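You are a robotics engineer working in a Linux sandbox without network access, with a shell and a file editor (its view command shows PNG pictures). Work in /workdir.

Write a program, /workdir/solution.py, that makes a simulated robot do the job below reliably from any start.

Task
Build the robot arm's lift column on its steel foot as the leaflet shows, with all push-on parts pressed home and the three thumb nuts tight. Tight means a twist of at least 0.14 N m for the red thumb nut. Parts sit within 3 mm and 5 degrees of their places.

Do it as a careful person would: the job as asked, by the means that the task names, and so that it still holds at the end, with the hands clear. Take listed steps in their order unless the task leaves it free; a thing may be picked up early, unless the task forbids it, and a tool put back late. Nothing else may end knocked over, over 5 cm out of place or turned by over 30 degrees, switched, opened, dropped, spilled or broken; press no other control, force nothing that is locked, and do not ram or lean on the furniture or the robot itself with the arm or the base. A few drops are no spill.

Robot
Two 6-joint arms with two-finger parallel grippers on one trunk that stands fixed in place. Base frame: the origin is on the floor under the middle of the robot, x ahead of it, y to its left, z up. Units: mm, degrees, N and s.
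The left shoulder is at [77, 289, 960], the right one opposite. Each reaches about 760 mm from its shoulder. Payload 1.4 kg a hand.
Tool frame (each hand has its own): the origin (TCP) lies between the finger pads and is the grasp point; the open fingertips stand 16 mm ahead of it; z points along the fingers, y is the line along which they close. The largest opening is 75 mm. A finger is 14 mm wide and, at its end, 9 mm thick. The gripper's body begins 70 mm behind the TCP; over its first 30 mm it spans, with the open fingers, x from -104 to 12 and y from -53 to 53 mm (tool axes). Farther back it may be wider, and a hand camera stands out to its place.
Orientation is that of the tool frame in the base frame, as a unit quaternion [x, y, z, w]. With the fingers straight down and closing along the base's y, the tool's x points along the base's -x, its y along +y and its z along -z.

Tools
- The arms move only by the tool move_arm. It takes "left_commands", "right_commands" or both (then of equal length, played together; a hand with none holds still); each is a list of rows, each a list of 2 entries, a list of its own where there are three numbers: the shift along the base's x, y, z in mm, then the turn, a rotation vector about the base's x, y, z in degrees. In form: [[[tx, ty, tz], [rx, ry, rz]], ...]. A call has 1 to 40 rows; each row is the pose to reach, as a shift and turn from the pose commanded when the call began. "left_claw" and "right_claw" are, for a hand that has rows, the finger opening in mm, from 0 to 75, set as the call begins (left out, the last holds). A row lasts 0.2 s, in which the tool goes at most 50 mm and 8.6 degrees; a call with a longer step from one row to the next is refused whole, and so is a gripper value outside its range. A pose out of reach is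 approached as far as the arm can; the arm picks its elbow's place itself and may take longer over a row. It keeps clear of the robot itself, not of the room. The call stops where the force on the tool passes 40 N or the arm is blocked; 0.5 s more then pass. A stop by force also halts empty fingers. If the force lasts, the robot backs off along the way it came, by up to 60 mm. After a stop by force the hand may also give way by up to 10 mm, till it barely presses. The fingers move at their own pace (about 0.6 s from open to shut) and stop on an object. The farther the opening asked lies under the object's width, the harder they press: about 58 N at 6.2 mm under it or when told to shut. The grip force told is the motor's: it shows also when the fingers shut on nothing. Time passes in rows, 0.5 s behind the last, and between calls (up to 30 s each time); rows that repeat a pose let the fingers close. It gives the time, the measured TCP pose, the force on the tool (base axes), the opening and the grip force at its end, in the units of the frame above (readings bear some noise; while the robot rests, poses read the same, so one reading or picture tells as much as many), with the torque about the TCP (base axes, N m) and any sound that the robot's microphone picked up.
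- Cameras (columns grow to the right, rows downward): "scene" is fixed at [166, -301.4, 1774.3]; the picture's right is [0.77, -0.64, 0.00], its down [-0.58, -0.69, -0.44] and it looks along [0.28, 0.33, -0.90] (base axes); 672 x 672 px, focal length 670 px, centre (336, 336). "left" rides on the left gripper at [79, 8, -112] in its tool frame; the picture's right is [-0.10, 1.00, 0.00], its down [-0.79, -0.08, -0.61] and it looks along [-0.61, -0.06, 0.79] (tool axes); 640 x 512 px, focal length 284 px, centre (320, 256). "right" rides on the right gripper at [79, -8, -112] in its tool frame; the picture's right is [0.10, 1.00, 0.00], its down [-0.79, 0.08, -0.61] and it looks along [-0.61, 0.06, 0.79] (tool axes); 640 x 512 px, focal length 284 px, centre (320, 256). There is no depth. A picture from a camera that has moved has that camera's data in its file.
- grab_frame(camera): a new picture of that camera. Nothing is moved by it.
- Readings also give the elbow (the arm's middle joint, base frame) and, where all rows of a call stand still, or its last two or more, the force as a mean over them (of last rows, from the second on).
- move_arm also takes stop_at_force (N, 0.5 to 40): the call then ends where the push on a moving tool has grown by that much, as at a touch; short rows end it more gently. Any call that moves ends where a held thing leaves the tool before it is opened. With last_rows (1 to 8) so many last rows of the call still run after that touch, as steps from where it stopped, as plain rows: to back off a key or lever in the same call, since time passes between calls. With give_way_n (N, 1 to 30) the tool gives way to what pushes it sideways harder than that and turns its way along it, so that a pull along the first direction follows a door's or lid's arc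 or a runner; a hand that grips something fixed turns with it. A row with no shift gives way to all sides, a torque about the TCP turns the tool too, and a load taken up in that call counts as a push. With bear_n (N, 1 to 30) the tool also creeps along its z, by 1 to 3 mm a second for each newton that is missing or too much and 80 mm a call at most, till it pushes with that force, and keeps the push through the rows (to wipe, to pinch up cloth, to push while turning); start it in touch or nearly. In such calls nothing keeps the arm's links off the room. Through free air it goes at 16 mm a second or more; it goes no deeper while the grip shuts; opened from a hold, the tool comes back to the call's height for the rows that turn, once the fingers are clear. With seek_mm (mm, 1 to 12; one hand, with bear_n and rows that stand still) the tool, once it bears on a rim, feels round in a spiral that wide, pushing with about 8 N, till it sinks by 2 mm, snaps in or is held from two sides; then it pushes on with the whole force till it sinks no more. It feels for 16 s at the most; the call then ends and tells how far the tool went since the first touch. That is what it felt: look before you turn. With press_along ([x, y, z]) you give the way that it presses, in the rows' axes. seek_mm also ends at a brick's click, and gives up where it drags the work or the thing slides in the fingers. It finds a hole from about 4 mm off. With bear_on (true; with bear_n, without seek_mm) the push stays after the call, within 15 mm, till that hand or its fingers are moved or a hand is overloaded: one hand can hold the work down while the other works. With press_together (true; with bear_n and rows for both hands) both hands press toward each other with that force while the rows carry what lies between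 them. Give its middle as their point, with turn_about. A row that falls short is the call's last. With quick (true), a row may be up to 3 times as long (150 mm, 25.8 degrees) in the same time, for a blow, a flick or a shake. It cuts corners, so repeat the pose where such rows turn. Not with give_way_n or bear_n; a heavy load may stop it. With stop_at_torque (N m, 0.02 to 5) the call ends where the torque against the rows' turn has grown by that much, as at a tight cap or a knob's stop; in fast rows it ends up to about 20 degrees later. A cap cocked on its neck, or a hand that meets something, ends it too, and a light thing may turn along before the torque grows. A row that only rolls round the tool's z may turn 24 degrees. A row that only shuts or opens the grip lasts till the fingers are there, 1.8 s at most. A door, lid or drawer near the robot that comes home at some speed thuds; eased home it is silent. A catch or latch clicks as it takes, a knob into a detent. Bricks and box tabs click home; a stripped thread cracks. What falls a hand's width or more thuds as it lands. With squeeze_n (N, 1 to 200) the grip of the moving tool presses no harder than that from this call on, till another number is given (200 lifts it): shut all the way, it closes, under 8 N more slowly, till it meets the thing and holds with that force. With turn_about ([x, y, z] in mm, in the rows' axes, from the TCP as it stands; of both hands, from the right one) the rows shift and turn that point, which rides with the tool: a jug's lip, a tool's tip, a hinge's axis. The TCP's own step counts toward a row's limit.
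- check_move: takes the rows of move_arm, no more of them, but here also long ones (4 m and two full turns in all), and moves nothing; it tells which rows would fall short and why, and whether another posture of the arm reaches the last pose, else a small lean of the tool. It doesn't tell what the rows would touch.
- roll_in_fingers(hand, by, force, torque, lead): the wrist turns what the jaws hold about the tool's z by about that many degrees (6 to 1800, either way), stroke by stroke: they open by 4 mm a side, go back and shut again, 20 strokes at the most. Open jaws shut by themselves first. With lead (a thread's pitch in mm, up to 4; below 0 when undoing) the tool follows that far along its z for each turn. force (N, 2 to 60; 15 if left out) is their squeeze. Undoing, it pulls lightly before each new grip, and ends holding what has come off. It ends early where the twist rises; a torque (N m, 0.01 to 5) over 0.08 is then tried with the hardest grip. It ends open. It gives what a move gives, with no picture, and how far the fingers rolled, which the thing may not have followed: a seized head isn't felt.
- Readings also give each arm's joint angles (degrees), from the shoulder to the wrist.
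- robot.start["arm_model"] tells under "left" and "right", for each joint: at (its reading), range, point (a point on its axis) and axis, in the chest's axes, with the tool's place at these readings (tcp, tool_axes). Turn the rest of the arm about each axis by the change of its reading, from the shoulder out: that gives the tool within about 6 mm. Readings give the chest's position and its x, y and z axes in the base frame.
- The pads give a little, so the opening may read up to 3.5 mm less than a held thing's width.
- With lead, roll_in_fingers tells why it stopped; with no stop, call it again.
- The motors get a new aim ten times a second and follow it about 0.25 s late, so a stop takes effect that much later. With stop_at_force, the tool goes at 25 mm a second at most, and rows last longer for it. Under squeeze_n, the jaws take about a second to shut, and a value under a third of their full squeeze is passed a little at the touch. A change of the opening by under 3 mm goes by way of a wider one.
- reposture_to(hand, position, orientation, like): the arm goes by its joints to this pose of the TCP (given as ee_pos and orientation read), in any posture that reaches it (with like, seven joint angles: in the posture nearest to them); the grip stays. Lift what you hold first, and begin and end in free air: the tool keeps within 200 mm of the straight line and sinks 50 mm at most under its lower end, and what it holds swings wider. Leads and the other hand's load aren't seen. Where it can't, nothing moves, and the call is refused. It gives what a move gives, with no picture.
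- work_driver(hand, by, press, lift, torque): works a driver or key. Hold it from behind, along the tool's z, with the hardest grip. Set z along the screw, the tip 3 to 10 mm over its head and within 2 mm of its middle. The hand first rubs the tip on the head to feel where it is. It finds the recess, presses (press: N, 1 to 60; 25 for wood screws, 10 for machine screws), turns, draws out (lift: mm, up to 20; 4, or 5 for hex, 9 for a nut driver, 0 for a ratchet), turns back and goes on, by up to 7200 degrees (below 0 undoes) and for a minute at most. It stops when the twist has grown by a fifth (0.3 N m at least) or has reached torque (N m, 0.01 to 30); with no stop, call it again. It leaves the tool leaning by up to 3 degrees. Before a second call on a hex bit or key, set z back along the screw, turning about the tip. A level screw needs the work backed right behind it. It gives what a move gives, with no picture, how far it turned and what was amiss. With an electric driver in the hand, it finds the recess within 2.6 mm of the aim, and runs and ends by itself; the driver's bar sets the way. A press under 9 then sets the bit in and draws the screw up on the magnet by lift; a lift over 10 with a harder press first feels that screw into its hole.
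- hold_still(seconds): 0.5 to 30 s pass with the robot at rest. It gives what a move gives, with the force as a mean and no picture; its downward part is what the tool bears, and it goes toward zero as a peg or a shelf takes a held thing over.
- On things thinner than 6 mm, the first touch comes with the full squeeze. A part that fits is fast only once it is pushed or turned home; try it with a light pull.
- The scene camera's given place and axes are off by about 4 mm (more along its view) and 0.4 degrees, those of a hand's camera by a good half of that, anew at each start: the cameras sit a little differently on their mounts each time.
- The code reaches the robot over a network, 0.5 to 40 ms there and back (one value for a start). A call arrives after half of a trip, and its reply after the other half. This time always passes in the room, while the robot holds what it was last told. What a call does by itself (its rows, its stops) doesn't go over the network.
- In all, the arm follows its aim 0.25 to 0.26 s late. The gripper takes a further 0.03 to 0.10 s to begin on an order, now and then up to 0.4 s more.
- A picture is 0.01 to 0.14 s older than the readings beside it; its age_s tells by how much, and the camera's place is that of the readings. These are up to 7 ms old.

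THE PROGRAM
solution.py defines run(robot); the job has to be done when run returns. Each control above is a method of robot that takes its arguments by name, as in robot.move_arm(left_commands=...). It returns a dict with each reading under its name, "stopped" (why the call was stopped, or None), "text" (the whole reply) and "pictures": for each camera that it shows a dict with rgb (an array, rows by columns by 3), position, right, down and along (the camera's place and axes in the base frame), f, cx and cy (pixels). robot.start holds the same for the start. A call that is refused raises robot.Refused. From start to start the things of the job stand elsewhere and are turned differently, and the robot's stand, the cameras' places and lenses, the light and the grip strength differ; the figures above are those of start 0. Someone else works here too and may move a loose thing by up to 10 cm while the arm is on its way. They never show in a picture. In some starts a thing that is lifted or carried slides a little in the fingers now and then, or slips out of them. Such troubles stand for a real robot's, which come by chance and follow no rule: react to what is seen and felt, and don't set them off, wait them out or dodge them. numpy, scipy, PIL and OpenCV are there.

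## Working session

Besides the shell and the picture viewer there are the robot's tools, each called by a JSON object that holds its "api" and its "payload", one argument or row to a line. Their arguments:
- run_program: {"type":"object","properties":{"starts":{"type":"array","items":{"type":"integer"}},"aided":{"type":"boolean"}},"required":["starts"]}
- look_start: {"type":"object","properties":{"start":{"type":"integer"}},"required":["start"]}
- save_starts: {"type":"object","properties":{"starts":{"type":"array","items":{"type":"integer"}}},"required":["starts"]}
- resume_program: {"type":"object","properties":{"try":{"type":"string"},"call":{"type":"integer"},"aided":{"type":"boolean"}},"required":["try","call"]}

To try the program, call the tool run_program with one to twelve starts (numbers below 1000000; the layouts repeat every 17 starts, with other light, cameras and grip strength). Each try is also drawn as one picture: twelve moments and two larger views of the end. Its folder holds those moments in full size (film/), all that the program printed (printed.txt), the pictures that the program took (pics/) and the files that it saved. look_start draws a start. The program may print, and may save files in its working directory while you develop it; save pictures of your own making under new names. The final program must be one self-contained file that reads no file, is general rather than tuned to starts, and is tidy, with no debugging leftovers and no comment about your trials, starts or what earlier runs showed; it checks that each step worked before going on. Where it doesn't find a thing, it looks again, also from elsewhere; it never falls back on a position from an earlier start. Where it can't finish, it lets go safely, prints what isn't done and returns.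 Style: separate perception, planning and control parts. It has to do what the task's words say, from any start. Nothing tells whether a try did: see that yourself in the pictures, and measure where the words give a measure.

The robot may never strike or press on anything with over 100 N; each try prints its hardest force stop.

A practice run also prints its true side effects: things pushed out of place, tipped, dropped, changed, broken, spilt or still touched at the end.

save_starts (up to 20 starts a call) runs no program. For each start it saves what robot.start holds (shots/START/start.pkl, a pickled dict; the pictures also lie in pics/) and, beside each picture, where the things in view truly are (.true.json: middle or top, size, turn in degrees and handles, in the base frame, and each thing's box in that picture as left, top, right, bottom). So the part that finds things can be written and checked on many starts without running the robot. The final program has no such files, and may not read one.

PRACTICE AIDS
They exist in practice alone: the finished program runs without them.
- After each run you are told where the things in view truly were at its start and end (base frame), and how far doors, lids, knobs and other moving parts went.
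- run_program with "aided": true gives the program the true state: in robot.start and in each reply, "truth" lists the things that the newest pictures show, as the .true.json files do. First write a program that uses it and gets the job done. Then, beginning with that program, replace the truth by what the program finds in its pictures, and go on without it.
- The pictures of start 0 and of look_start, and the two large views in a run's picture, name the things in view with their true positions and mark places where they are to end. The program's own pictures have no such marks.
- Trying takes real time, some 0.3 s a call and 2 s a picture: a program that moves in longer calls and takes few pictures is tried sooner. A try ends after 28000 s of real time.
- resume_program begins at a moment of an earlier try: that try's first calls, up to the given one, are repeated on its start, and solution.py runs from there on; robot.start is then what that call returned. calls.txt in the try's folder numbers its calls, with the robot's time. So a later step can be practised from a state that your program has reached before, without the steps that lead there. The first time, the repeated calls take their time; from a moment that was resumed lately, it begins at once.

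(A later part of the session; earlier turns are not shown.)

```bash
cd /workdir; cat src/43_find.py src/48_bench.py
```

```text
# ======================================================================================
# Perception: finding things, and calibrating the arms by them
# ======================================================================================

@dataclass(eq=False)
class Thing:
    """Something that lies on the table. For a round one, the yaw of its pose means nothing."""
    kind: Kind
    pose: np.ndarray
    quality: float = 1
    seen: list = field(default_factory=list)


SURE, LIKELY = 0.76, 0.45
LEANING = 7.5


def colour_scores(view, kind, T, guesses, others=(), halo=0.6):
    """How far the picture has a kind's colours on it and not round it, at each of the guessed poses."""
    def shares(colour, spots, on_surface=kind is kind.part):
        spots = spots[view.shows(apply(T, spots), [(kind.shape, T, -1.0)] * on_surface + list(others))]
        return view.lookup(view.colours[colour], view.project(spots, guesses)) / 255

    on = [share.mean(1) for share in map(shares, kind.spots, kind.spots.values()) if share.size] or [np.zeros(len(guesses))]
    around = shares(next(iter(kind.spots)), kind.halo, True)
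    return (np.mean(on, 0) + np.min(on, 0)) / 2 * (1 - halo * around.sum(1) / max(around.shape[1], 4))


def search(view, kind, T, shifts, yaws=(0,), others=()):
    """Of the poses made from T by these base-frame shifts and own yaws, the likeliest, with its score."""
    best = (-1, T)
    for yaw in yaws:
        turned = T @ hinge(2, yaw)
        guesses = pose(shifts) @ turned
        scores = (edge_scores(view, alone(kind.shape), turned, guesses, others, 120)
                  + 0.6 * colour_scores(view, kind, turned, guesses, others))
        best = max(best, (scores.max(), guesses[scores.argmax()]), key=lambda pair: pair[0])
    return best


def judged(view, kind, result, others, trust=0):
    """A fit whose quality counts edges and colours alike. As shade spoils colours, they count as trust at least."""
    colour = colour_scores(view, kind, result.pose, result.pose[None], others)[0]
    return result._replace(quality=np.sqrt(result.quality * max(colour, trust)))


def locate(view, kind, T, reach, turn_reach=0, others=()):
    """Fits a thing that lies on the table within reach of T, turned by up to turn_reach."""
    pixel = np.linalg.norm(view.camera[:3, 3] - T[:3, 3]) / view.focal
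    turn_reach = min(turn_reach, 180 / kind.symmetry) if kind.symmetry else 0
    for step in (max(2.5 * pixel, kind.part.radius / 12), 1.2 * pixel)[int(reach < 12 * pixel and turn_reach < 20):]:
        turn_step = np.clip(2 * np.degrees(step / kind.radius), 2, 15)
        steps = np.arange(-int(reach / step), int(reach / step) + 1) * step
        yaws = np.arange(-int(turn_reach / turn_step), int(turn_reach / turn_step) + 1) * turn_step
        T = search(view, kind, T, grid(steps, steps, [0]), yaws, others)[1]
        reach, turn_reach = 1.5 * step, turn_step * bool(kind.symmetry)
    level = upright(T, TABLE + kind.rest if kind is kind.part else None)
    spread = [4, 4, 0.5 + kind.lean / 8, kind.lean, kind.lean, 6 if kind.symmetry else 1e-3]
    return judged(view, kind, fit([view], alone(kind.shape), T, spread, level, others, (3, 2, 2, 1.5)), others)


def relocate(view, kind, T, reach, others):
    """Fits a thing that is known to lie at about T, in a view from close by. Such a view tells
    well in which direction the thing lies, and badly how far off."""
    across = np.linalg.svd([T[:3, 3] + [0, 0, min(kind.height / 2, 20)] - view.camera[:3, 3]])[2][1:]
    steps = np.arange(-reach, reach + 0.1, 0.75)
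    T = search(view, kind, T, grid(steps, steps) @ across, (0, -3, 3, -6, 6) if kind.symmetry else (0,), others)[1]

    def match(prior, lean):
        spread = [0.5, 0.5, 0.5, lean, lean, 4 if kind.symmetry else 1e-3]
        return fit([view], alone(kind.shape), prior, spread, None, others, (3, 2, 2, 1.5))

    result = match(T, kind.lean)
    if kind.lean > LEANING > lean_of(result.pose):
        result = match(upright(result.pose), 0.3)
    return judged(view, kind, result, others, 0.45)


def showing(views, kind, T, others=()):
    """The views that show most of a thing, the best first."""
    points = apply(T, kind.shape.points[::len(kind.shape.points) // 30 + 1])
    views = [view for view in views if view.shows(points, others).mean() > 0.75]
    return sorted(views, key=lambda view: view.coarseness(T))


SWEEP_CORNER, SWEEP_SIZE, SWEEP_CELL = np.array([140, -540]), (380, 540), 2.0
SWEEP_PLACES = (SWEEP_CORNER + grid(*map(np.arange, SWEEP_SIZE)) * SWEEP_CELL).reshape(*SWEEP_SIZE, 2)


def top_down(views, colour, height):
    """A map of how far the views agree on a colour at this height above the table."""
    plane = np.array([[0, SWEEP_CELL, SWEEP_CORNER[0]], [SWEEP_CELL, 0, SWEEP_CORNER[1]], [0, 0, TABLE + height], [0, 0, 1]])
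    total, cover = np.zeros((2, *SWEEP_SIZE), np.float32)
    for view in views:
        lens = np.array([[view.focal, 0, view.centre[0]], [0, view.focal, view.centre[1]], [0, 0, 1]])
        mapping, eye = lens @ inv(view.camera)[:3] @ plane, view.camera[:3, 3]
        depth = mapping[2, 0] * np.arange(SWEEP_SIZE[1]) + mapping[2, 1] * np.arange(SWEEP_SIZE[0])[:, None] + mapping[2, 2]
        has, clear = (cv2.warpPerspective(image, mapping, SWEEP_SIZE[::-1], flags=cv2.INTER_LINEAR | cv2.WARP_INVERSE_MAP)
                      for image in (view.colours[colour], view.clear))
        weight = clear / 255 * (depth > 30) * (SWEEP_PLACES[..., 0] > shadow_edge(eye)) * (300 / depth.clip(200)) ** 3
        total += weight * has / 255
        cover += weight
    return total / (cover + 0.05)


def find_mat(views):
    """The corners (least and greatest x and y) of the work mat."""
    green = cv2.morphologyEx(np.uint8(top_down(views, "green", 0) > 0.4), cv2.MORPH_OPEN, np.ones((5, 5)))
    _, labels, stats, _ = cv2.connectedComponentsWithStats(green)
    places = SWEEP_PLACES[labels == 1 + stats[1:, cv2.CC_STAT_AREA].argmax()]
    return np.percentile(places, (0.1, 99.9), axis=0)


def find_leaflet(views):
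    """The pose of the leaflet that leans at the back of the mat."""
    width = int(LEAFLET_WIDTH / SWEEP_CELL)
    green = top_down(views, "green", 0)
    paper, front = cv2.blur(top_down(views, "grey", 0) - green, (width, 11)), cv2.blur(green, (width, 5))
    edge = SWEEP_PLACES[np.unravel_index((np.roll(paper, -5, 0) + np.roll(front, 3, 0)).argmax(), SWEEP_SIZE)]
    rough, steps = pose([*edge, TABLE]), np.arange(-12, 13, 2)
    guesses = nudge(rough, grid(steps, steps, [0], [0], [0], steps / 3))
    start = guesses[sum(edge_scores(view, alone(PAGE), rough, guesses) for view in views).argmax()]
    return upright(fit(views, alone(PAGE), start, [10, 10, 0.3, 0.05, 0.05, 3], reaches=(4, 3, 2, 2)).pose, TABLE)


def surroundings(mat, leaflet):
    """The space behind and beside the mat, where other people's things may stand, as a body."""
    (_, right), (far, left) = mat
    boxes = [box(max(far, leaflet[0, 3] + 110) + 15, 1200, -900, 900, 0, 900)]
    for near, distance, height in ((150, 80, 35), (150, 125, 240), (340, 170, 285), (leaflet[0, 3] - 10, 90, 285)):
        boxes += [box(near, 1200, -900, right - distance, 0, height), box(near, 1200, left + distance, 900, 0, height)]
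    return Shape(prisms=boxes), pose((0, 0, TABLE))


def colour_peaks(views, kind, count, allowed=1):
    """The places on the table where the views best agree on a patch of a kind's colours."""
    heat = 0
    for colour, spots in kind.spots.items():
        if colour != "not red":
            share = top_down(views, colour, kind.rest + spots[:, 2].max()) * np.float32(allowed)
            size = max(0.8 * np.linalg.norm(spots[:, :2], axis=1).mean(), 7) / SWEEP_CELL
            share = cv2.GaussianBlur(share, (0, 0), size)
            xx, yy, xy = (cv2.Sobel(share, -1, *order, scale=size ** 2 / 4) for order in ((2, 0), (0, 2), (1, 1)))
            heat += (-(xx + yy) / 2 - np.hypot((xx - yy) / 2, xy)) * (np.float32(allowed) > 0)
    cells = np.argwhere((heat == cv2.dilate(heat, np.ones((13, 13)))) & (heat > 0.01))
    return [pose([*SWEEP_PLACES[tuple(cell)], TABLE + kind.rest]) for cell in cells[np.argsort(-heat[tuple(cells.T)])[:count]]]


def plug_scores(views, T, others):
    """For each quarter turn of the motor at T, how likely the views make it that its plug is there."""
    scores = []
    for turned in T @ hinge(2, np.arange(4) * 90):
        points, shares = apply(turned, MOTOR_PLUG), [(0.4, 2)]
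        for view in views:
            seen = view.project(points[view.shows(points, [(MOTOR.shape, turned, -0.3), *others])])
            shares += [(share / 255, view.coarseness(T) ** -2) for share in view.lookup(view.colours["grey"], seen)]
        scores.append(np.average(np.array(shares)[:, 0], weights=np.array(shares)[:, 1]))
    return np.array(scores)


def recognise(views, kind, T, others):
    """A thing of this kind near T, as the views that show it best have it; or None."""
    thing, qualities, views = Thing(kind, T), [], showing(views, kind, T, others)
    for view in views[:4]:
        result = locate(view, kind, thing.pose, *((10, 8) if thing.seen else (8 + kind.part.radius / 3, 180)), others)
        if kind in (CARRIAGE, PLATE) and not thing.seen and LIKELY - 0.1 < result.quality < 0.8:
            turned = [locate(view, kind, result.pose @ hinge(2, yaw), 12, 8, others) for yaw in (90, 180, 270)]
            result = max(result, *turned, key=lambda other: other.quality)
        qualities.append(result.quality)
        if result.quality > LIKELY:
            thing.pose = thing.pose if thing.seen else result.pose
            thing.seen.append((view, result.pose))
        if len(qualities) > 1 and (max(qualities) < LIKELY - 0.1 or sorted(qualities)[-2] > SURE):
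            break
    if not thing.seen:
        return None
    thing.quality = np.mean(sorted(qualities + [LIKELY])[-2:])
    if kind is MOTOR:
        scores = plug_scores(views, thing.pose, others)
        quarter = hinge(2, 90 * scores.argmax())
        thing.pose, thing.seen = thing.pose @ quarter, [(view, T @ quarter) for view, T in thing.seen]
        thing.quality = min(thing.quality, LIKELY + 0.05 + np.ptp(np.sort(scores)[-2:]) * 0.7)
    return thing


def beside(mat, places):
    return np.linalg.norm(places - places.clip(*mat), axis=-1)


def open_ground(known, mat, highest=3):
    """A map of how likely each place of the table is to hold a thing that isn't known yet."""
    free = Terrain(known, platform=PLATFORM).levels[2][cell_of(SWEEP_PLACES)] < TABLE + highest
    return free * np.clip(1.3 - beside(mat, SWEEP_PLACES) / 60, 0.2, 1)


def detect(views, wanted, known, mat):
    """Finds things on the table, given how many of each kind are wanted and the bodies that are known."""
    others, finds = [(shape, T, 1.0) for shape, T in known + [(PLATFORM, np.eye(4))]], []
    ground, allowed = Terrain(known, platform=PLATFORM), open_ground(known, mat)
    for kind in sorted(wanted, key=lambda kind: "not green" in kind.spots):
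        for thing in (thing for thing in finds if "not green" in kind.spots and thing.quality > SURE):
            allowed[np.linalg.norm(SWEEP_PLACES - thing.pose[:2, 3], axis=2) < 0.8 * thing.kind.radius + 6] = 0
        for T in colour_peaks(views, kind, wanted[kind] + (4 if len(wanted) > 3 else 9), allowed):
            if sum(thing.quality > SURE and thing.kind is kind for thing in finds) < wanted[kind] + (kind is NUT):
                thing = recognise(views, kind, T, others)
                if thing and ground.room(apply(raised(thing.pose, 9), kind.shape.surface * [0.8, 0.8, 0])[None], 0)[0] >= 0:
                    finds.append(thing)
    for bearing in [thing for thing in finds if thing.kind is BEARING and thing.quality > 0.55]:
        finds = [thing for thing in finds if thing.kind is not NUT or np.linalg.norm(gap(thing.pose, bearing.pose)[:2]) > 10]
    finds.sort(key=lambda thing: -thing.quality)
    places = np.array([thing.pose[:2, 3] for thing in finds]).reshape(-1, 2)
    slots = [kind for kind, count in wanted.items() for _ in range(count)]
    merit, choice = np.zeros((len(slots), len(finds))), {}
    for thing, place in zip(finds, places):
        first = np.argmax(np.linalg.norm(places - place, axis=1) < max(17, 0.8 * thing.kind.radius))
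        for slot in (slot for slot, kind in enumerate(slots) if kind is thing.kind and (slot, first) not in choice):
            merit[slot, first], choice[slot, first] = thing.quality - LIKELY - 0.25 * (beside(mat, place) > 30), thing
    detect.finds = finds  #dev
    return [choice[pair] for pair in zip(*linear_sum_assignment(merit.clip(0), maximize=True)) if merit[pair] > 0]


def detect_fallen(views, kind, hints, known, mat):
    """Finds a part that may have dropped near one of the hints, however it has come to lie. The list holds one or none."""
    others, ground = [(shape, T, 1.0) for shape, T in known + [(PLATFORM, np.eye(4))]], Terrain(known, platform=PLATFORM)
    finds = []
    for T in [*hints, *colour_peaks(views, kind, 4, open_ground(known, mat, 10))]:
        for floor in {ground.levels[0][cell_of(apply(T, kind.halo * share))].max() for share in (0.1, 0.8)}:
            for way in kind.fallen if floor > TABLE else [kind] + kind.fallen[1:]:
                finds += filter(None, [recognise(views, way, upright(T, floor + way.rest), others)])
    log("fallen", *[(t.kind.name[-5:], t.quality, t.pose[:3, 3]) for t in sorted(finds, key=lambda t: -t.quality)[:4]])  #dev
    return sorted(finds, key=lambda thing: -thing.quality)[:1]


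def match_foot(view, T, angle, bodies=alone(FOOT)):
    """Fits the foot, with what is built on it, in a view whose pose may be off by so many degrees."""
    start = swing_search(view, bodies, T, angle)
    return fit([view], bodies, start, [30, 30, 30, 10, 10, 10], reaches=(8, 6, 4, 4, 3, 2, 2, 1.5))


def spot_foot(view, mat):
    """The pose in which a view shows the foot standing on the mat, or None."""
    fits = []
    for T in colour_peaks([view], STAND, 3, beside(mat, SWEEP_PLACES) == 0):
        steps = np.arange(-48, 49, 6)
        score, T = search(view, STAND, T, grid(steps, steps, [0]), np.arange(0, 180, 6))
        if score > 0.4:
            fits += [match_foot(view, T @ hinge(2, yaw), 2) for yaw in (0, 90, 180, 270)]
    for T, quality, edges, _ in sorted(fits, key=lambda result: -result.quality):
        if quality > 0.52 and edges > 400 and lean_of(T) < 12 and abs(T[2, 3] - TABLE) < 45 and beside(mat, T[:2, 3]) == 0:
            return upright(T, TABLE)
    return None


def sight(view, thing, seen):
    """Notes where a view shows a thing, for the calibration."""
    marks = np.array([(0, 0, min(0.7 * thing.kind.height, 25))])
    if thing.kind is STAND:
        marks = np.vstack([grid((-80, 0, 80), (-65, 75), [7]), on_rods(75), on_rods(180)])
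    pixels = view.project(marks, seen)
    view.sightings.append((thing, marks[view.inside(pixels)], pixels[view.inside(pixels)]))


def calibrate(arms, views):
    """Fits the errors of both arms, and the places of the things, to all sightings."""
    things = list({thing: 0 for view in views for thing, *_ in view.sightings})
    n, shifts = len(ARM_ERROR_SPREAD), pose(np.eye(3)[:2] * 0.1)
    stiffness = 1 / np.r_[ARM_ERROR_SPREAD, ARM_ERROR_SPREAD, np.tile([30, 30, 10], len(things))] ** 2
    for tolerance in (30, 5, 2, 1.5):
        normal = np.diag(stiffness)
        pull = -stiffness * np.r_[arms[0].errors, arms[1].errors, np.zeros(3 * len(things))]
        for view in (view for view in views if view.sightings):
            errors = view.arm.errors + 0.1 * np.eye(n + 1, n)
            cameras = view.arm.true_pose(view.joints, view.play, errors) @ view.arm.mount(errors)
            rows, misses, noise = [], [], []
            for thing, marks, pixels in view.sightings:
                moved = np.array([*(shifts @ thing.pose), thing.pose @ hinge(2, 0.1)])
                seen = apply(np.vstack([inv(cameras[-1]) @ moved, inv(cameras) @ thing.pose]), marks)
                seen = (seen[..., :2] / seen[..., 2:] * view.focal + view.centre).reshape(len(seen), -1)
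                slopes, row = (seen[:-1] - seen[-1]).T / 0.1, np.zeros((pixels.size, len(stiffness)))
                row[:, 2 * n + 3 * things.index(thing):][:, :3] = slopes[:, :3]
                row[:, n * arms.index(view.arm):][:, :n] = slopes[:, 3:]
                rows.append(row)
                misses.append(pixels.ravel() - seen[-1])
                noise += [0.3 * (1 + (misses[-1] ** 2).mean() / tolerance ** 2) ** 2] * pixels.size
            rows = np.vstack(rows)
            wobble = rows[:, n * arms.index(view.arm):][:, :6] * 0.08
            weighted = np.linalg.solve(np.diag(noise) + wobble @ wobble.T, rows).T
            normal += weighted @ rows
            pull += weighted @ np.concatenate(misses)
        step = np.linalg.solve(normal, pull)
        for arm, change in zip(arms, step[:2 * n].reshape(2, n)):
            arm.errors = arm.errors + change
        for thing, (x, y, yaw) in zip(things, step[2 * n:].reshape(-1, 3)):
            thing.pose = pose((x, y, 0)) @ thing.pose @ hinge(2, yaw)
    for view in views:
        view.arm.place_view(view)
class Bench:
    """What is known of the work place: the foot, what is built on it, and what lies around."""

    def __init__(self):
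        self.stand = None
        self.built = []
        self.loose = []
        self.fixtures = []
        self.unseen = [(UNSEEN, pose((0, 0, TABLE)))]
        self.mat = None

    @property
    def foot(self):
        return self.stand.pose

    def bodies(self, without=None):
        return ([(shape, self.foot @ local) for shape, local in self.built] + self.fixtures
                + [(thing.kind.shape, thing.pose) for thing in self.loose if thing is not without])

    def blockers(self, without=None):
        return [(shape, T, 0.5) for shape, T in self.bodies(without) + alone(PLATFORM)]

    def blind_spots(self, views, coarseness):
        """Free places on the mat that none of the views shows more finely than that."""
        low, high = self.mat.clip([PLATFORM_EDGE, -np.inf], np.inf) + [[18], [-18]]
        places = grid(*(np.linspace(a, b, int((b - a) / 40) + 2) for a, b in zip(low, high)), [TABLE + 5])
        places = places[Terrain(self.bodies(), platform=PLATFORM).room(places[:, None], 0) >= 6]
        for view in views:
            fine = np.array([view.coarseness(T) < coarseness for T in pose(places)], bool)
            places = places[~(fine & view.shows(places, self.blockers()))]
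        return list(pose(places - [0, 0, 5]))

    def terrain(self, without=None, points=np.zeros((0, 3))):
        sway = [(SPINDLE_SWAY, thing.pose) for thing in self.loose if thing.kind is SPINDLE and thing is not without]
        return Terrain(self.bodies(without) + sway + self.unseen, points)

    def free_spots(self, thing):
        """Places on the mat where a thing would be clear of all else."""
        radius = thing.kind.radius
        spots = grid(*(np.arange(low + radius + 8, high - radius - 8, 24) for low, high in self.mat.T), [TABLE])
        spots = np.vstack([spots, [*thing.pose[:2, 3], TABLE]])
        disc = np.vstack([ring_points(r, 0.5, int(r) + 1) for r in np.arange(radius, 0, -8)])
        return spots[self.terrain(thing).room(spots[:, None] + disc, 0) >= 13]
```

```bash
cd /workdir/dev; cat t75.py; echo ------; cat t77.py; ls ../runs/ | tail -20; ls ../runs/*038*143*; cat ../runs/*038*143*/printed.txt
```

```text
from dry import *
import lib
def pic(run,name):
    j=json.load(open(f'../runs/{run}/pics/{name}.json')); j['rgb']=cv2.imread(f'../runs/{run}/pics/{name}.png')[...,::-1].copy(); return j
class A:
    def __init__(s,run,name):
        s.side=SIDES[name]; p=pic(run,'000_'+name); d=pickle.load(open('../shots/0/start.pkl','rb'))
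        m=inv(pose(d[name+'_ee_pos'],Rotation.from_quat(d[name+'_orientation']).as_matrix()))@camera_pose(d['pictures'][name]); s.m=fit_mount(p,m,75)[0]
    def mount(s): return s.m
def bench_at(x,y,yaw,n):
    b=Bench(); b.stand=Thing(STAND,truth_pose(dict(centre=[x,y],yaw=yaw),-5)); b.built=alone(FOOT)+[(k.shape,pose(s)) for k in ORDER for s in k.seats][:n]; b.unseen=[]; return b
def view_of(run,name,arm,b,opening):
    p=pic(run,name); v=View(p,camera_pose(p)); v.arm=arm; v.opening=opening; v.set_tool(v.camera@inv(arm.m))
    r=match_foot(v,b.foot,8,b.built); v.set_tool(b.foot@inv(r.pose)@v.tool); v.q=r.quality; return v
if __name__=='__main__':
    lib.log=lambda *a,**k:print(*map(fmt,a))
    run='037_start144'; L,R=A(run,'left'),A(run,'right'); b=bench_at(448,60,-90,5); goal=b.foot@pose(STOP.seats[1]); ims=[]
    for l,r in (('318_left','319_right'),('328_left','329_right'),('338_left','339_right')):
        vs=[view_of(run,l,L,b,37),view_of(run,r,R,b,75)]; vs[1].blockers+=[(hand_shape(37,1),vs[0].tool,0.6)]
        for v in vs: anchor(v,b,goal[:3,3],[(STOP.shape,goal,1.5)])
        print([v.q for v in vs],'tcp',gap(goal,vs[0].tool)[:3]); 
        for w in (vs,vs[:1],vs[1:]): print('  ->',find_on_column(w,b,STOP,goal))
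        ims.append(np.vstack([draw(v,[(STOP.shape,goal)]+b.bodies(),5,around(v,goal[:3,3],50)) for v in vs]))
    cv2.imwrite('../tmp/a.png',np.hstack(ims)[...,::-1])
------
from t75 import *
lib.log=lambda *a,**k:None
import glob
def bench_for(layout,n):
    for f in sorted(glob.glob(f'../runs/03*/state{n}.pkl'))[::-1]:
        if int(f.split('start')[1].split('/')[0])%17==layout: return setup(f[8:])
if __name__=='__main__':
    R,H,F=bench_for(7,10); b=H.bench; print(b.foot[:3,3],b.mat,b.fixtures[0][1][:3,3],[(t.kind.name[:8],t.pose[:2,3].round().tolist()) for t in b.loose])
    b.loose=[t for t in b.loose if t.kind is not BUSH]
    for way in BUSH.fallen[1:]:
        out=[]
        for yaw in range(0,360,20):
            t=Thing(way,hinge(2,yaw,(573,-256,TABLE))); b.loose.append(t)
            p,th,d=plan_transfer(b,H.arms,[t],b.foot@pose(BUSH.seats[2]),[],0); b.loose.remove(t)
            out.append(f'{yaw}:'+(f'{p.merit:.0f}/{p.tilt}{"" if d else "R"}{"" if p.approach==PLAIN else "s"}' if th else '--'))
        print(way.name,*out,flush=True)
034_start110
035_start110
036_start100
036_start111
036_start112
036_start115
036_start118
036_start127
037_start129
037_start131
037_start135
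037_start136
037_start141
037_start144
038_start132
038_start137
038_start139
038_start143
038_start152
038_start161
calls.txt
film
film.png
pics
printed.txt
solution.py
Trouble with the limit switch: the fingers have missed it.
Trouble with the rod bearing: it slipped out of the fingers.
Trouble with the rod bearing: it slipped out of the fingers.
Stopped at the rod bearing: it is out of reach.
Not fitted: rod bearing, servo, pinion, top plate, ball bearing, thumb nut, thumb nut, thumb nut, hand wheel.
```

```bash
cd /workdir/dev; cat ../src/55_grasps.py; cat ../src/30_kit.py
```

```text
# ======================================================================================
# Planning: grasps
# ======================================================================================

TILTS = (-30, -26, -21, -18, -15, -10, -5, 0, 8, 16, 24, 32, 39, 45, 48, 51, 56, 60)
LIFT = 32.0
HOVER = 12.0
PICK_SPARE, RELEASE_SPARE = 18.0, 9.0
BEST_MERIT, RELAY_COST = 17.0, 5.0
# Ways to come at a part: how far the hand leans sideways, and by how much the jaws are wider than the part.
Approach = namedtuple("Approach", "slant spare")
PLAIN, NARROW = Approach(0, PICK_SPARE), Approach(0, 10.0)
SLANTED = [Approach(slant, PICK_SPARE) for slant in (10, -10, 16, -16)]
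LOW_TILTS = (-28, 50)


# hold: the tool's pose in the part's frame; pick_turn: the turn of that frame that makes it so on
# the table; goal: the part's pose at its seat; drop: how far above that it is let go; stroke: how
# far the hand can turn it there.
Plan = namedtuple("Plan", "merit arm grip tilt hold pick_turn goal drop stroke approach", defaults=[None] * 6 + [0, 0, PLAIN])


def hold_pose(grip, heading, tilt):
    """The tool's pose in a part's frame, for a grip."""
    T = tool_at((0, 0, 0), heading, tilt)
    pad, *tips = apply(T, [(0, 0, 10), (-6.4, 0, 16), (5.6, 0, 16)])
    return pose(np.subtract(grip.point, [*pad[:2], min(tip[2] for tip in tips)])) @ T


def slanted(hold, slant):
    """A hold that leans sideways about the middle of the pads. The jaws set the part square to it as they shut."""
    pads = hinge(2, yaw_of(hold), apply(hold, [(0, 0, 10)])[0])
    return raised(pads @ hinge(0, slant) @ inv(pads) @ hold, abs(slant) / 8)


def tilt_of(hold):
    """The tilt that a hold has, in the frame of its part."""
    return np.degrees(np.arctan2(-hold[2, 0], -hold[2, 2]))


def leaning(kind, hold, tilt):
    """The pose in which a part touches the ground under its frame when the hand that holds it has this tilt."""
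    T = pose(R=turn(unit(hold[:3, 1] * [1, 1, 0]) * wrap(tilt_of(hold) - tilt)))
    tips = apply(T @ hold, [(-6.4, 0, 16), (5.6, 0, 16)])
    return raised(T, max(-apply(T, np.vstack(kind.shape.pieces))[:, 2].min(), 1 - tips[:, 2].min()))


def reach_for(part, hold):
    """The tool's pose for a hold on a part. Where that leans, it tilts with it but keeps its jaws level."""
    if lean_of(part) < LEANING:
        return upright(part) @ hold
    jaws = (part @ hold)[:3, 1]
    return pose(part[:3, 3], turn(np.degrees(np.cross(jaws, jaws * [1, 1, 0]))) @ part[:3, :3]) @ hold


def pick_opening(grip, approach=PLAIN):
    return min(grip.width + approach.spare, OPEN)


def awkwardness(arm, grip, tilt, failed):
    """What speaks against a hold, given the plans that have failed."""
    alike = sum(plan.arm is arm and plan.grip is grip and abs(plan.tilt - tilt) < 12 for plan in failed)
    return grip.drawback + 0.06 * abs(tilt) + 0.45 * max(tilt - grip.steepest, 0) + 3 * alike


def turns_of(kind):
    """The turns about its axis that leave a part looking the same."""
    return np.arange(0, 360, 360 / (kind.symmetry or 30))


def rate(terrain, arm, tools, rises, opening):
    """How good each tool pose is for working there and at these heights above it (below 0: not at all)."""
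    q, slack = arm.solve(raised(tools[:, None], np.asarray(rises, float)))
    slack, merit = slack.min(1), np.full(len(tools), -99.0)
    for k in np.flatnonzero(slack > 2):
        room = arm_room(terrain, arm.side, q[k, 0], opening, at_work=True)[0]
        if room >= 2:
            room = min(room, arm_room(terrain, arm.side, q[k, 1:], opening, at_work=True).min())
        if room >= 2:
            merit[k] = 20 - 30 / min(room, 13) - 16 / min(slack[k], 16) - 0.012 * np.abs(q[k, 0, 4:]).sum()
    return merit


def holds_of(kind):
    for grip in kind.grips:
        for heading, tilt in product(grip.headings or (0,), TILTS):
            yield grip, tilt, hold_pose(grip, heading, tilt)


def best_pick(terrain, arm, thing, grip, hold, approach):
    """The best way to take a thing with a given hold: its merit and the turn of the thing's frame."""
    turns = turns_of(thing.kind)
    tools = thing.pose @ hinge(2, turns) @ slanted(hold, approach.slant)
    hidden = shadow_edge((raised(tools, LIFT) @ arm.mount())[:, :3, 3]) > thing.pose[0, 3]
    merit = rate(terrain, arm, tools, (0, 15, LIFT + 8), pick_opening(grip, approach)) * (1 - 0.3 * hidden)
    return merit.max(), turns[merit.argmax()]


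def best_place(terrain, arm, kind, seat, grip, hold):
    """The best way to bring a part to its seat with a given hold: its merit, the part's pose
    there, how far above that it has to be let go, and how far it can be turned. A fallen part
    that can stand is to be stood on the table first; its merit tells how nearly the hold allows that."""
    fallen, kind, hold = kind is not kind.part, kind.part, inv(kind.attitude) @ hold
    if fallen and not kind.rest:
        return 90 - 0.6 * max(abs(wrap(tilt_of(hold) - np.mean(LOW_TILTS))) - np.ptp(LOW_TILTS) / 2 - 6, 0), None, 0, 0
    seats = seat @ hinge(2, turns_of(kind))
    top = kind.entry + HOVER + 3
    if kind.joint == "screws":
        merit = rate(terrain, arm, seats @ hold, (0, top), grip.width + RELEASE_SPARE)
        strokes = turns_of(kind)[3:14]
        merit = np.minimum.accumulate([np.roll(merit, k) for k in range(14)])[3:] - 500 / strokes[:, None]
        length, first = np.unravel_index(merit.argmax(), merit.shape)
        return merit.max(), seats[first], 0, strokes[length]
    best = (-99, seat, 0, 0)
    for drop in kind.drops:
        rises = np.linspace(drop, top, int((top - drop) / 25) + 2)
        merit = rate(terrain, arm, seats @ hold, rises, grip.width + RELEASE_SPARE) - 0.06 * drop
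        if merit.max() > best[0]:
            best = (merit.max(), seats[merit.argmax()], drop, 0)
        if merit.max() > 12:
            break
    return best


def plan_transfer(bench, arms, things, seat, failed, relays):
    """The best plan that brings one of these like things to the seat, or to a place on the table
    from where a second plan can. Returns the plan, the thing and whether it leads to the seat.
    The hand comes narrow or aslant only where it can't come plainly, and makes a second relay
    only where that gains much."""
    kind, terrain = things[0].kind, bench.terrain()
    places = []
    for arm, (grip, tilt, hold) in product(arms, holds_of(kind)):
        merit, *place = best_place(terrain, arm, kind, seat, grip, hold)
        if merit > 0:
            places.append(Plan(merit - awkwardness(arm, grip, tilt, failed), arm, grip, tilt, hold, 0, *place))
    places.sort(key=lambda plan: -plan.merit)
    best = (Plan(-50), None, True)
    for approach in (PLAIN, NARROW, *SLANTED):
        for thing in things:
            terrain = bench.terrain(without=thing)
            for plan in places:
                if plan.merit + BEST_MERIT <= best[0].merit:
                    break
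                merit, pick_turn = best_pick(terrain, plan.arm, thing, plan.grip, plan.hold, approach)
                if merit > 0 and plan.merit + merit > best[0].merit:
                    best = (plan._replace(merit=plan.merit + merit, pick_turn=pick_turn, approach=approach), thing, True)
        for thing in things:
            if places and not kind.rest and best[0].merit < places[0].merit + BEST_MERIT - RELAY_COST * (1 + 3 * relays):
                relay = plan_relay(bench, arms, thing, places, failed, approach)
                if relay and relay.merit > best[0].merit:
                    best = (relay, thing, False)
        if best[1] and not approach.slant:
            break
    return best


def plan_touch(bench, arms, kind, goal):
    """The best plan for shutting the jaws on a part that lies at its goal, or None."""
    terrain, plans = bench.terrain(), []
    for arm, (grip, tilt, hold) in product(arms, holds_of(kind)):
        merit = rate(terrain, arm, (goal @ raised(hold, 6))[None], (0, 15, LIFT), pick_opening(grip))[0]
        if merit > 0:
            plans.append(Plan(merit - awkwardness(arm, grip, tilt, ()), arm, grip, tilt, raised(hold, 6), 0, goal))
    return max(plans, key=lambda plan: plan.merit, default=None)


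def landings(terrain, arm, spots, thing, grip, hold):
    """The best poses at these spots for a thing to be set down or taken with a hold, each with its merit."""
    lying = (pose(spots)[:, None] @ hinge(2, np.arange(0, 360, 20))).reshape(-1, 4, 4)
    way = np.linalg.norm(lying[:, :2, 3] - thing.pose[:2, 3], axis=1)
    slack = arm.solve(raised((lying @ hold)[:, None], np.array([0, LIFT + 8])))[1].min(1)
    near = [k for k in np.argsort(way - 25 * slack.clip(None, 14))[:150] if slack[k] > 6]
    merits = rate(terrain, arm, lying[near] @ hold, (0, 15, LIFT + 8), pick_opening(grip))
    return [(lying[near[k]], merits[k]) for k in np.argsort(-merits.round(), kind="stable")[:10] if merits[k] > 8]


def plan_return(bench, arm):
    """Where an arm is to put down what it holds: where that came from, or else at a free place
    near by, as nearly upright as the hand can."""
    thing, grip, terrain = arm.load.thing, arm.load.grip, bench.terrain()
    kind, hold, home = thing.kind, inv(arm.load.place @ thing.kind.attitude), upright(thing.pose, TABLE + thing.kind.rest)
    if kind.rest or (kind is kind.part and lean_of(thing.pose) < LEANING
                     and rate(terrain, arm, home[None] @ hold, (0, 15, LIFT), pick_opening(grip))[0] > 0):
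        return home
    spots = bench.free_spots(thing)
    for tilt in sorted([np.clip(tilt_of(hold), -32, 60), *range(-32, 60, 3)], key=lambda tilt: abs(wrap(tilt - tilt_of(hold)))):
        T = leaning(kind.part, hold, tilt)
        for spot, _ in landings(terrain, arm, spots, thing, grip, T @ hold):
            return spot @ T @ inv(kind.attitude)
    return None


def plan_picks(terrain, arms, thing, failed, approach=PLAIN):
    """The plans for taking a thing, the best first."""
    picks = []
    for arm, (grip, tilt, hold) in product(arms, holds_of(thing.kind)):
        merit, pick_turn = best_pick(terrain, arm, thing, grip, hold, approach)
        if merit > 0:
            picks.append(Plan(merit - awkwardness(arm, grip, tilt, failed), arm, grip, tilt, hold, pick_turn, approach=approach))
    return sorted(picks, key=lambda plan: -plan.merit)


def plan_clearing(bench, arms, wanted, failed):
    """A plan that moves a loose part from beside a wanted thing to a free place, and that part; or two times None."""
    def distance(places):
        return np.linalg.norm(places - wanted.pose[:3, 3], axis=-1)

    for thing in sorted(bench.loose, key=lambda thing: distance(thing.pose[:3, 3]) - thing.kind.radius):
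        if thing is not wanted and not thing.kind.rest and distance(thing.pose[:3, 3]) < thing.kind.radius + 50:
            terrain, spots = bench.terrain(without=thing), bench.free_spots(thing)
            spots = spots[distance(spots) > thing.kind.radius + 80]
            for plan in plan_picks(terrain, arms, thing, failed)[:10]:
                for spot, _ in landings(terrain, plan.arm, spots, thing, plan.grip, plan.hold):
                    return plan._replace(goal=spot), thing
    return None, None


def plan_relay(bench, arms, thing, places, failed, approach):
    """A plan that sets a thing down where one of the plans in places can take it, or None."""
    terrain, spots = bench.terrain(without=thing), bench.free_spots(thing)
    picks, turns, best = plan_picks(terrain, arms, thing, failed, approach), hinge(2, turns_of(thing.kind)), None
    for second in places[:8 * bool(picks)]:
        for spot, rating in landings(terrain, second.arm, spots, thing, second.grip, second.hold):
            for first in picks[:25]:
                bound = second.merit + min(rating, first.merit) - RELAY_COST
                if best and bound <= best.merit + 0.5:
                    break
                goals = spot @ turns
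                merit = rate(terrain, first.arm, goals @ first.hold, (0, 15, LIFT + 8), pick_opening(first.grip))
                total = min(bound, second.merit + merit.max() - RELAY_COST)
                if merit.max() > 0 and (not best or total > best.merit):
                    best = first._replace(merit=total, goal=goals[merit.argmax()])
    return best
# ======================================================================================
# Models: the kit. A part's frame stands on its lowest point; the foot's has the motor's axis
# as z and looks along y at the rear rod.
# ======================================================================================

RODS = [(-58, 0), (58, 0), (0, 58)]
FRONT = (0, -52)


def frame(x, y, inner, z0, z1, centre=(0, 0)):
    """The four walls of a pocket."""
    (u, v), (a, b) = centre, inner
    return [box(u - x, u - a, v - y, v + y, z0, z1), box(u + a, u + x, v - y, v + y, z0, z1),
            box(u - x, u + x, v + b, v + y, z0, z1), box(u - x, u + x, v - y, v - b, z0, z1)]


def tee(height):
    return [box(-76.3, 76.3, -18.2, 18.2, 0, height), box(-18.2, 18.2, 18.2, 76.3, 0, height)]


def octagon(a, c, z0, z1):
    return np.array([[a, -c], [a, c], [c, a], [-c, a], [-a, c], [-a, -c], [-c, -a], [c, -a]], float), z0, z1


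FOOT = Shape(
    cylinders=[(x, y, *piece) for x, y in RODS for piece in ((12, 8, 75), (4.8, 75, 174.5), (2.65, 174.5, 192))],
    prisms=[box(-84.9, 84.9, -70, 79.9, 7.1, 7.2), *frame(24.8, 24.8, (21.35, 21.35), 8, 19.1)[:3],
            box(-24.8, -9.2, -24.8, -21.35, 8, 19.1), box(9.2, 24.8, -24.8, -21.35, 8, 19.1),
            box(-13, 13, -60.6, -43.4, 8, 53), box(-8.2, 8.2, -58.8, -55.3, 53, 61.3),
            box(-8.2, 8.2, -48.7, -45.2, 53, 61.3)], step=2.0)

# A grip: the point of the part that the finger tips come down to, the headings that the hand may
# have there (None: any), the part's width between the pads, how far it may swivel there, and
# the tilt beyond which the wrist gives way too much for the part.
Grip = namedtuple("Grip", "point headings width drawback swivel steepest", defaults=[0, 0.5, 90])


@dataclass(eq=False)
class Kind:
    """A kind of part. spots: points of it by their colour. symmetry: in how many turns it looks the
    same (0: it is round). seats: where it is to end, in the foot's frame. gates: the heights above
    its seat at which it may meet a rim. drops: heights from which it may be left to slide home.
    lean and rest: how far it may lean, and how high it rests, before it is taken. falls: the ways
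    in which it may tip over, as (axis, angle)."""
    name: str
    shape: Shape
    spots: dict
    symmetry: int
    grips: list
    seats: list
    gates: tuple
    joint: str = "slides"
    drops: tuple = (0,)
    lean: float = 0.3
    rest: float = 0
    falls: tuple = ()

    def __post_init__(self):
        self.part, self.attitude = self, np.eye(4)

    @property
    def entry(self):
        return self.gates[0]

    @cached_property
    def fallen(self):
        """The kinds that it makes when it has dropped: perched on something, or tipped over."""
        return [Fallen(self, axis, angle) for axis, angle in ((1, 0), *self.falls)]

    @cached_property
    def halo(self):
        """Points on the table just round it."""
        ways = ring_points(1, 0, 16)
        corners = np.vstack(self.shape.pieces) * [1, 1, 0]
        return corners[(ways @ corners.T).argmax(1)] + ways * (5 + self.radius / 15)

    @cached_property
    def height(self):
        return np.vstack(self.shape.pieces)[:, 2].max()

    @cached_property
    def radius(self):
        return np.linalg.norm(np.vstack(self.shape.pieces)[:, :2], axis=1).max()


class Fallen(Kind):
    """A part as it lies when it has tipped by an angle about its x or y. attitude is the part's
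    own frame in the frame of this kind, which stands on the lowest point under its colour."""

    def __init__(self, part, axis, angle):
        T = hinge(axis, angle)
        middle = apply(T, next(iter(part.spots.values()))).mean(0)[:2] * bool(angle % 180)
        T = pose([*-middle, -apply(T, np.vstack(part.shape.pieces))[:, 2].min()]) @ T
        spots = {colour: apply(T, points * [0.85, 0.85, 0.9]) for colour, points in part.spots.items()} if angle else part.spots
        headings, grips = ((90, 270), (0, 180))[axis], []
        for grip in part.grips:
            if grip.width > 6 and grip.headings in (None, headings):
                x, y, z = apply(T, [np.add(grip.point, (0, 0, 4))])[0]
                grips.append(grip._replace(point=(x, y, max(z - 4, 1.5)), headings=headings if angle % 180 else grip.headings))
        super().__init__(f"fallen {part.name} {axis} {angle}", Turned(part.shape, T), spots, 1 if angle % 180 else part.symmetry,
                         grips if angle else part.grips, [], (), lean=4 if angle else 8)
        self.part, self.attitude = part, T


def disc(name, radius, height, holes, spots, grip_heights, seats, gates, hub=(0, 0), steepest=90, **more):
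    """A round part, which may stand on a hub (radius, height)."""
    cylinders = [(0, 0, radius, hub[1], height)] + [(0, 0, hub[0], 0, hub[1])] * (hub[1] > 0)
    shape = Shape(cylinders, rings=[(0, 0, r, height) for r in holes])
    grips = [Grip((0, 0, z), None, 2 * radius, k, steepest=steepest) for k, z in enumerate(grip_heights)]
    return Kind(name, shape, spots, 0, grips, seats, gates, **more)


def tee_grips(z, drawback=0):
    return [Grip((x * share, y * share, z), (0, 180) if x else (90, 270), 36.3, drawback + k)
            for k, share in enumerate((0.65, 1)) for x, y in RODS]


def on_rods(z):
    return [(x, y, z) for x, y in RODS[::-1]]


MOTOR = Kind(
    "stepper motor",
    Shape([(0, 0, 10.5, 38, 39.7), (0, 0, 2.3, 39.7, 60)],
          [octagon(21, 16.8, 0, 9), octagon(20.6, 15, 9, 30), octagon(21, 16.8, 30, 38), box(-8, 8, -28, -21, 1.5, 7.5)],
          rings=[(x, y, 1.5, 38) for x, y in product((-15.5, 15.5), repeat=2)]),
    {"not green": np.vstack([ring_points(16, 38), ring_points(20.5, 19)]), "grey": ring_points(15, 38)}, 1,
    [Grip((0, y, z), (90, 270), 42, (z - 24 - y / 2) / 8) for y in (0, -7, -14) for z in (24, 29)]
    + [Grip((0, 0, 26), (0, 180), 42, 1), Grip((0, 0, 50), range(255, 286, 3), 4.6, 9, 4),
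       Grip((0, 0, 42), (*range(0, 250, 18), *range(254, 287, 4), *range(300, 360, 15)), 4.6, 8, 4)],
    [(0, 0, 8)], (11,), drops=(0, 6), falls=[(1, 90)])
SWITCH = Kind(
    "limit switch",
    Shape([(0, 0, 1.9, 21, 26)], [box(-12, 12, -7.6, 7.6, 8.6, 9.6), box(-9.7, 9.7, -3.4, 3.4, 9.6, 21)]),
    {"red": grid((-11, -5, 5, 11), (-6.3, 6.3), [9.6]), "black": grid((-7.5, -5, 5, 7.5), [0], (16, 20))}, 2,
    [Grip((0, 0, 13.5), (90, 270), 19.4, 1), Grip((0, 0, 13.5), (0, 180), 6.9), Grip((5, 0, 13.5), (0, 180), 6.9, 3)],
    [(*FRONT, 56)], (6,), "clicks", falls=[(1, 101), (0, 110), (0, 73)])
COUPLER = disc("shaft coupler", 9.35, 25, [5], {"blue": np.vstack([ring_points(7.4, 25), ring_points(5, 8)])},
               (10, 16), [(0, 0, 56)], (12,), steepest=39, joint="clicks", falls=[(1, 90)])
SPINDLE = Kind(
    "spindle", Shape([(0, 0, 4, 0, 18), (0, 0, 10.8, 18, 22), (0, 0, 4.9, 22, 35), (0, 0, 3.75, 35, 139)]),
    {"brass": ring_points(8, 22)}, 0, [Grip((0, 0, 95), None, 8)], [(0, 0, 69)], (12,), "clicks",
    lean=2, rest=4, falls=[(1, 93.4)])
STOP = disc("bump stop", 13.9, 15.5, [5.2], {"black": np.vstack([ring_points(10, 15.5), ring_points(13.5, 8)])},
            (2.5, 7), on_rods(75), (117, 100), drops=(0, 15, 30, 45, 60, 75), falls=[(1, 90)])
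CARRIAGE = Kind(
    "carriage",
    Shape(prisms=tee(17.5) + [box(-15.1, 15.1, -61.6, -18.2, 0, 7.7), *frame(15.1, 9.6, (12.1, 6.7), 7.7, 17.5, FRONT)],
          rings=[(x, y, 9.5, 17.5) for x, y in RODS] + [(0, 0, 5, 17.5)], step=2.5),
    {"orange": np.r_[grid((-72, -40, -20, 20, 40, 72), (-12, 12), [17]), grid((-12, 12), (-50, -30, 30, 45, 72), [8])]},
    1, [Grip((0, -50, 2.5), (90, 270), 30), *tee_grips(3, 1)], [(0, 0, 91)], (118, 13), "hangs", (0, 10, 25, 45))
BUSH = Kind(
    "rod bearing",
    Shape([(0, 0, 9.2, 0, 16.5), (0, 0, 15, 16.5, 19.3), (0, 0, 9.3, 19.3, 35.2)],
          rings=[(0, 0, 5.4, 35.5)] + [(0, 0, 9.3, z) for z in (3.8, 5.1, 29.9, 31.2)]),
    {"not green": ring_points(12.3, 19.3), "grey": ring_points(7.4, 35.5)}, 0,
    [Grip((0, 0, 24), None, 18.6), Grip((0, 0, 29), None, 18.6, 1)], on_rods(93), (99, 82, 16), falls=[(1, 90), (1, 71)])
SERVO = Kind(
    "servo", Shape([(0, 0, 2.4, 26, 31.7)], [box(-11.4, 11.4, -6, 6, 0, 26)]),
    {"blue": grid((-9.5, -6, 6, 9.5), (-4, 4), [26])}, 2,
    [Grip((0, 0, 13), (90, 270), 23), Grip((0, 0, 13), (0, 180), 12)], [(*FRONT, 99)], (10,),
    falls=[(0, 90), (1, 90)])
PINION = disc("pinion", 11.7, 14, [], {"yellow": np.vstack([ring_points(9, 14), ring_points(4, 14, 4)])},
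              [4], [(*FRONT, 126)], (5,), hub=(5, 5.7), joint="clicks", lean=8, falls=[(1, 40), (1, 90), (1, 180)])
PLATE = Kind(
    "top plate",
    Shape([(0, 0, 14.8, 10, 14)], tee(10), rings=[(x, y, 3, 10) for x, y in RODS] + [(0, 0, 12.6, 14)], step=2.5),
    {"white": np.r_[grid((-72, -45, -25, 25, 45, 72), (-12, 12), [10]), grid((-12, 12), (30, 45, 72), [10])]}, 1,
    tee_grips(2), [(0, 0, 175)], (33, 17))
BEARING = disc("ball bearing", 11.5, 8, [9.6, 6.3, 4.2], {"red": ring_points(8, 8), "not red": ring_points(4.3, 8)},
               [2], [(0, 0, 185)], (23,), joint="lies", drops=[3], falls=[(1, 90)])
NUT = disc("thumb nut", 10.7, 12, [2.7], {"red": np.vstack([ring_points(9, 12, 6), ring_points(4.7, 12)])},
           [4.5], on_rods(185), (7,), hub=(6.5, 3), joint="screws", falls=[(1, 90), (1, 180)])
WHEEL = disc("hand wheel", 14.5, 20, [], {"purple": np.vstack([ring_points(11, 20), ring_points(4, 20, 4)])},
             [8], [(0, 0, 200)], (8,), hub=(8.4, 9), joint="clicks", falls=[(1, 56), (1, 90), (1, 180)])

ORDER = [MOTOR, SWITCH, COUPLER, SPINDLE, STOP, CARRIAGE, BUSH, SERVO, PINION, PLATE, BEARING, NUT, WHEEL]

STAND = Kind("foot", FOOT, {"grey": grid((-75, -35, 35, 75), (-62, -30, 35, 72), [7])}, 1, [], [], ())
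SPINDLE_SWAY = Shape([(0, 0, 8, 0, 142)])
THREAD_LENGTH, THREAD_PITCH = 5.3, 1.0
CUP = Shape([(0, 0, 10.5, 4, 21)], [box(-22, 22, -28, 28, 0, 4)])
MOTOR_PLUG = grid((-5, 0, 5), (-26, -24), [7.5])
LEAFLET_WIDTH = 420
LEAFLET = Shape(prisms=[box(k * 6 - 4, 200, -214, 214, 0, k * 10.4 + 14) for k in range(25)])
PAGE_CORNERS = np.array([(0, -210, 4), (0, 210, 4), (148.5, 210, 261), (148.5, -210, 261)])
PAGE = Shape(hulls=[np.vstack([PAGE_CORNERS + [1, 0, -0.5], PAGE_CORNERS + [3, 0, -1.5]])],
             lines=zip(PAGE_CORNERS, np.roll(PAGE_CORNERS, 1, 0)))

# The space that is kept clear of until it has been looked at.
UNSEEN = Shape(prisms=[box(150, 570, -400, 790, 0, 200), box(150, 570, -790, -400, 0, 240),
                       box(340, 570, -790, -350, 0, 285), box(570, 930, -790, 790, 0, 290)])
LOW_THINGS = Shape(prisms=[box(150, 930, -790, 790, 0, 55)])
```

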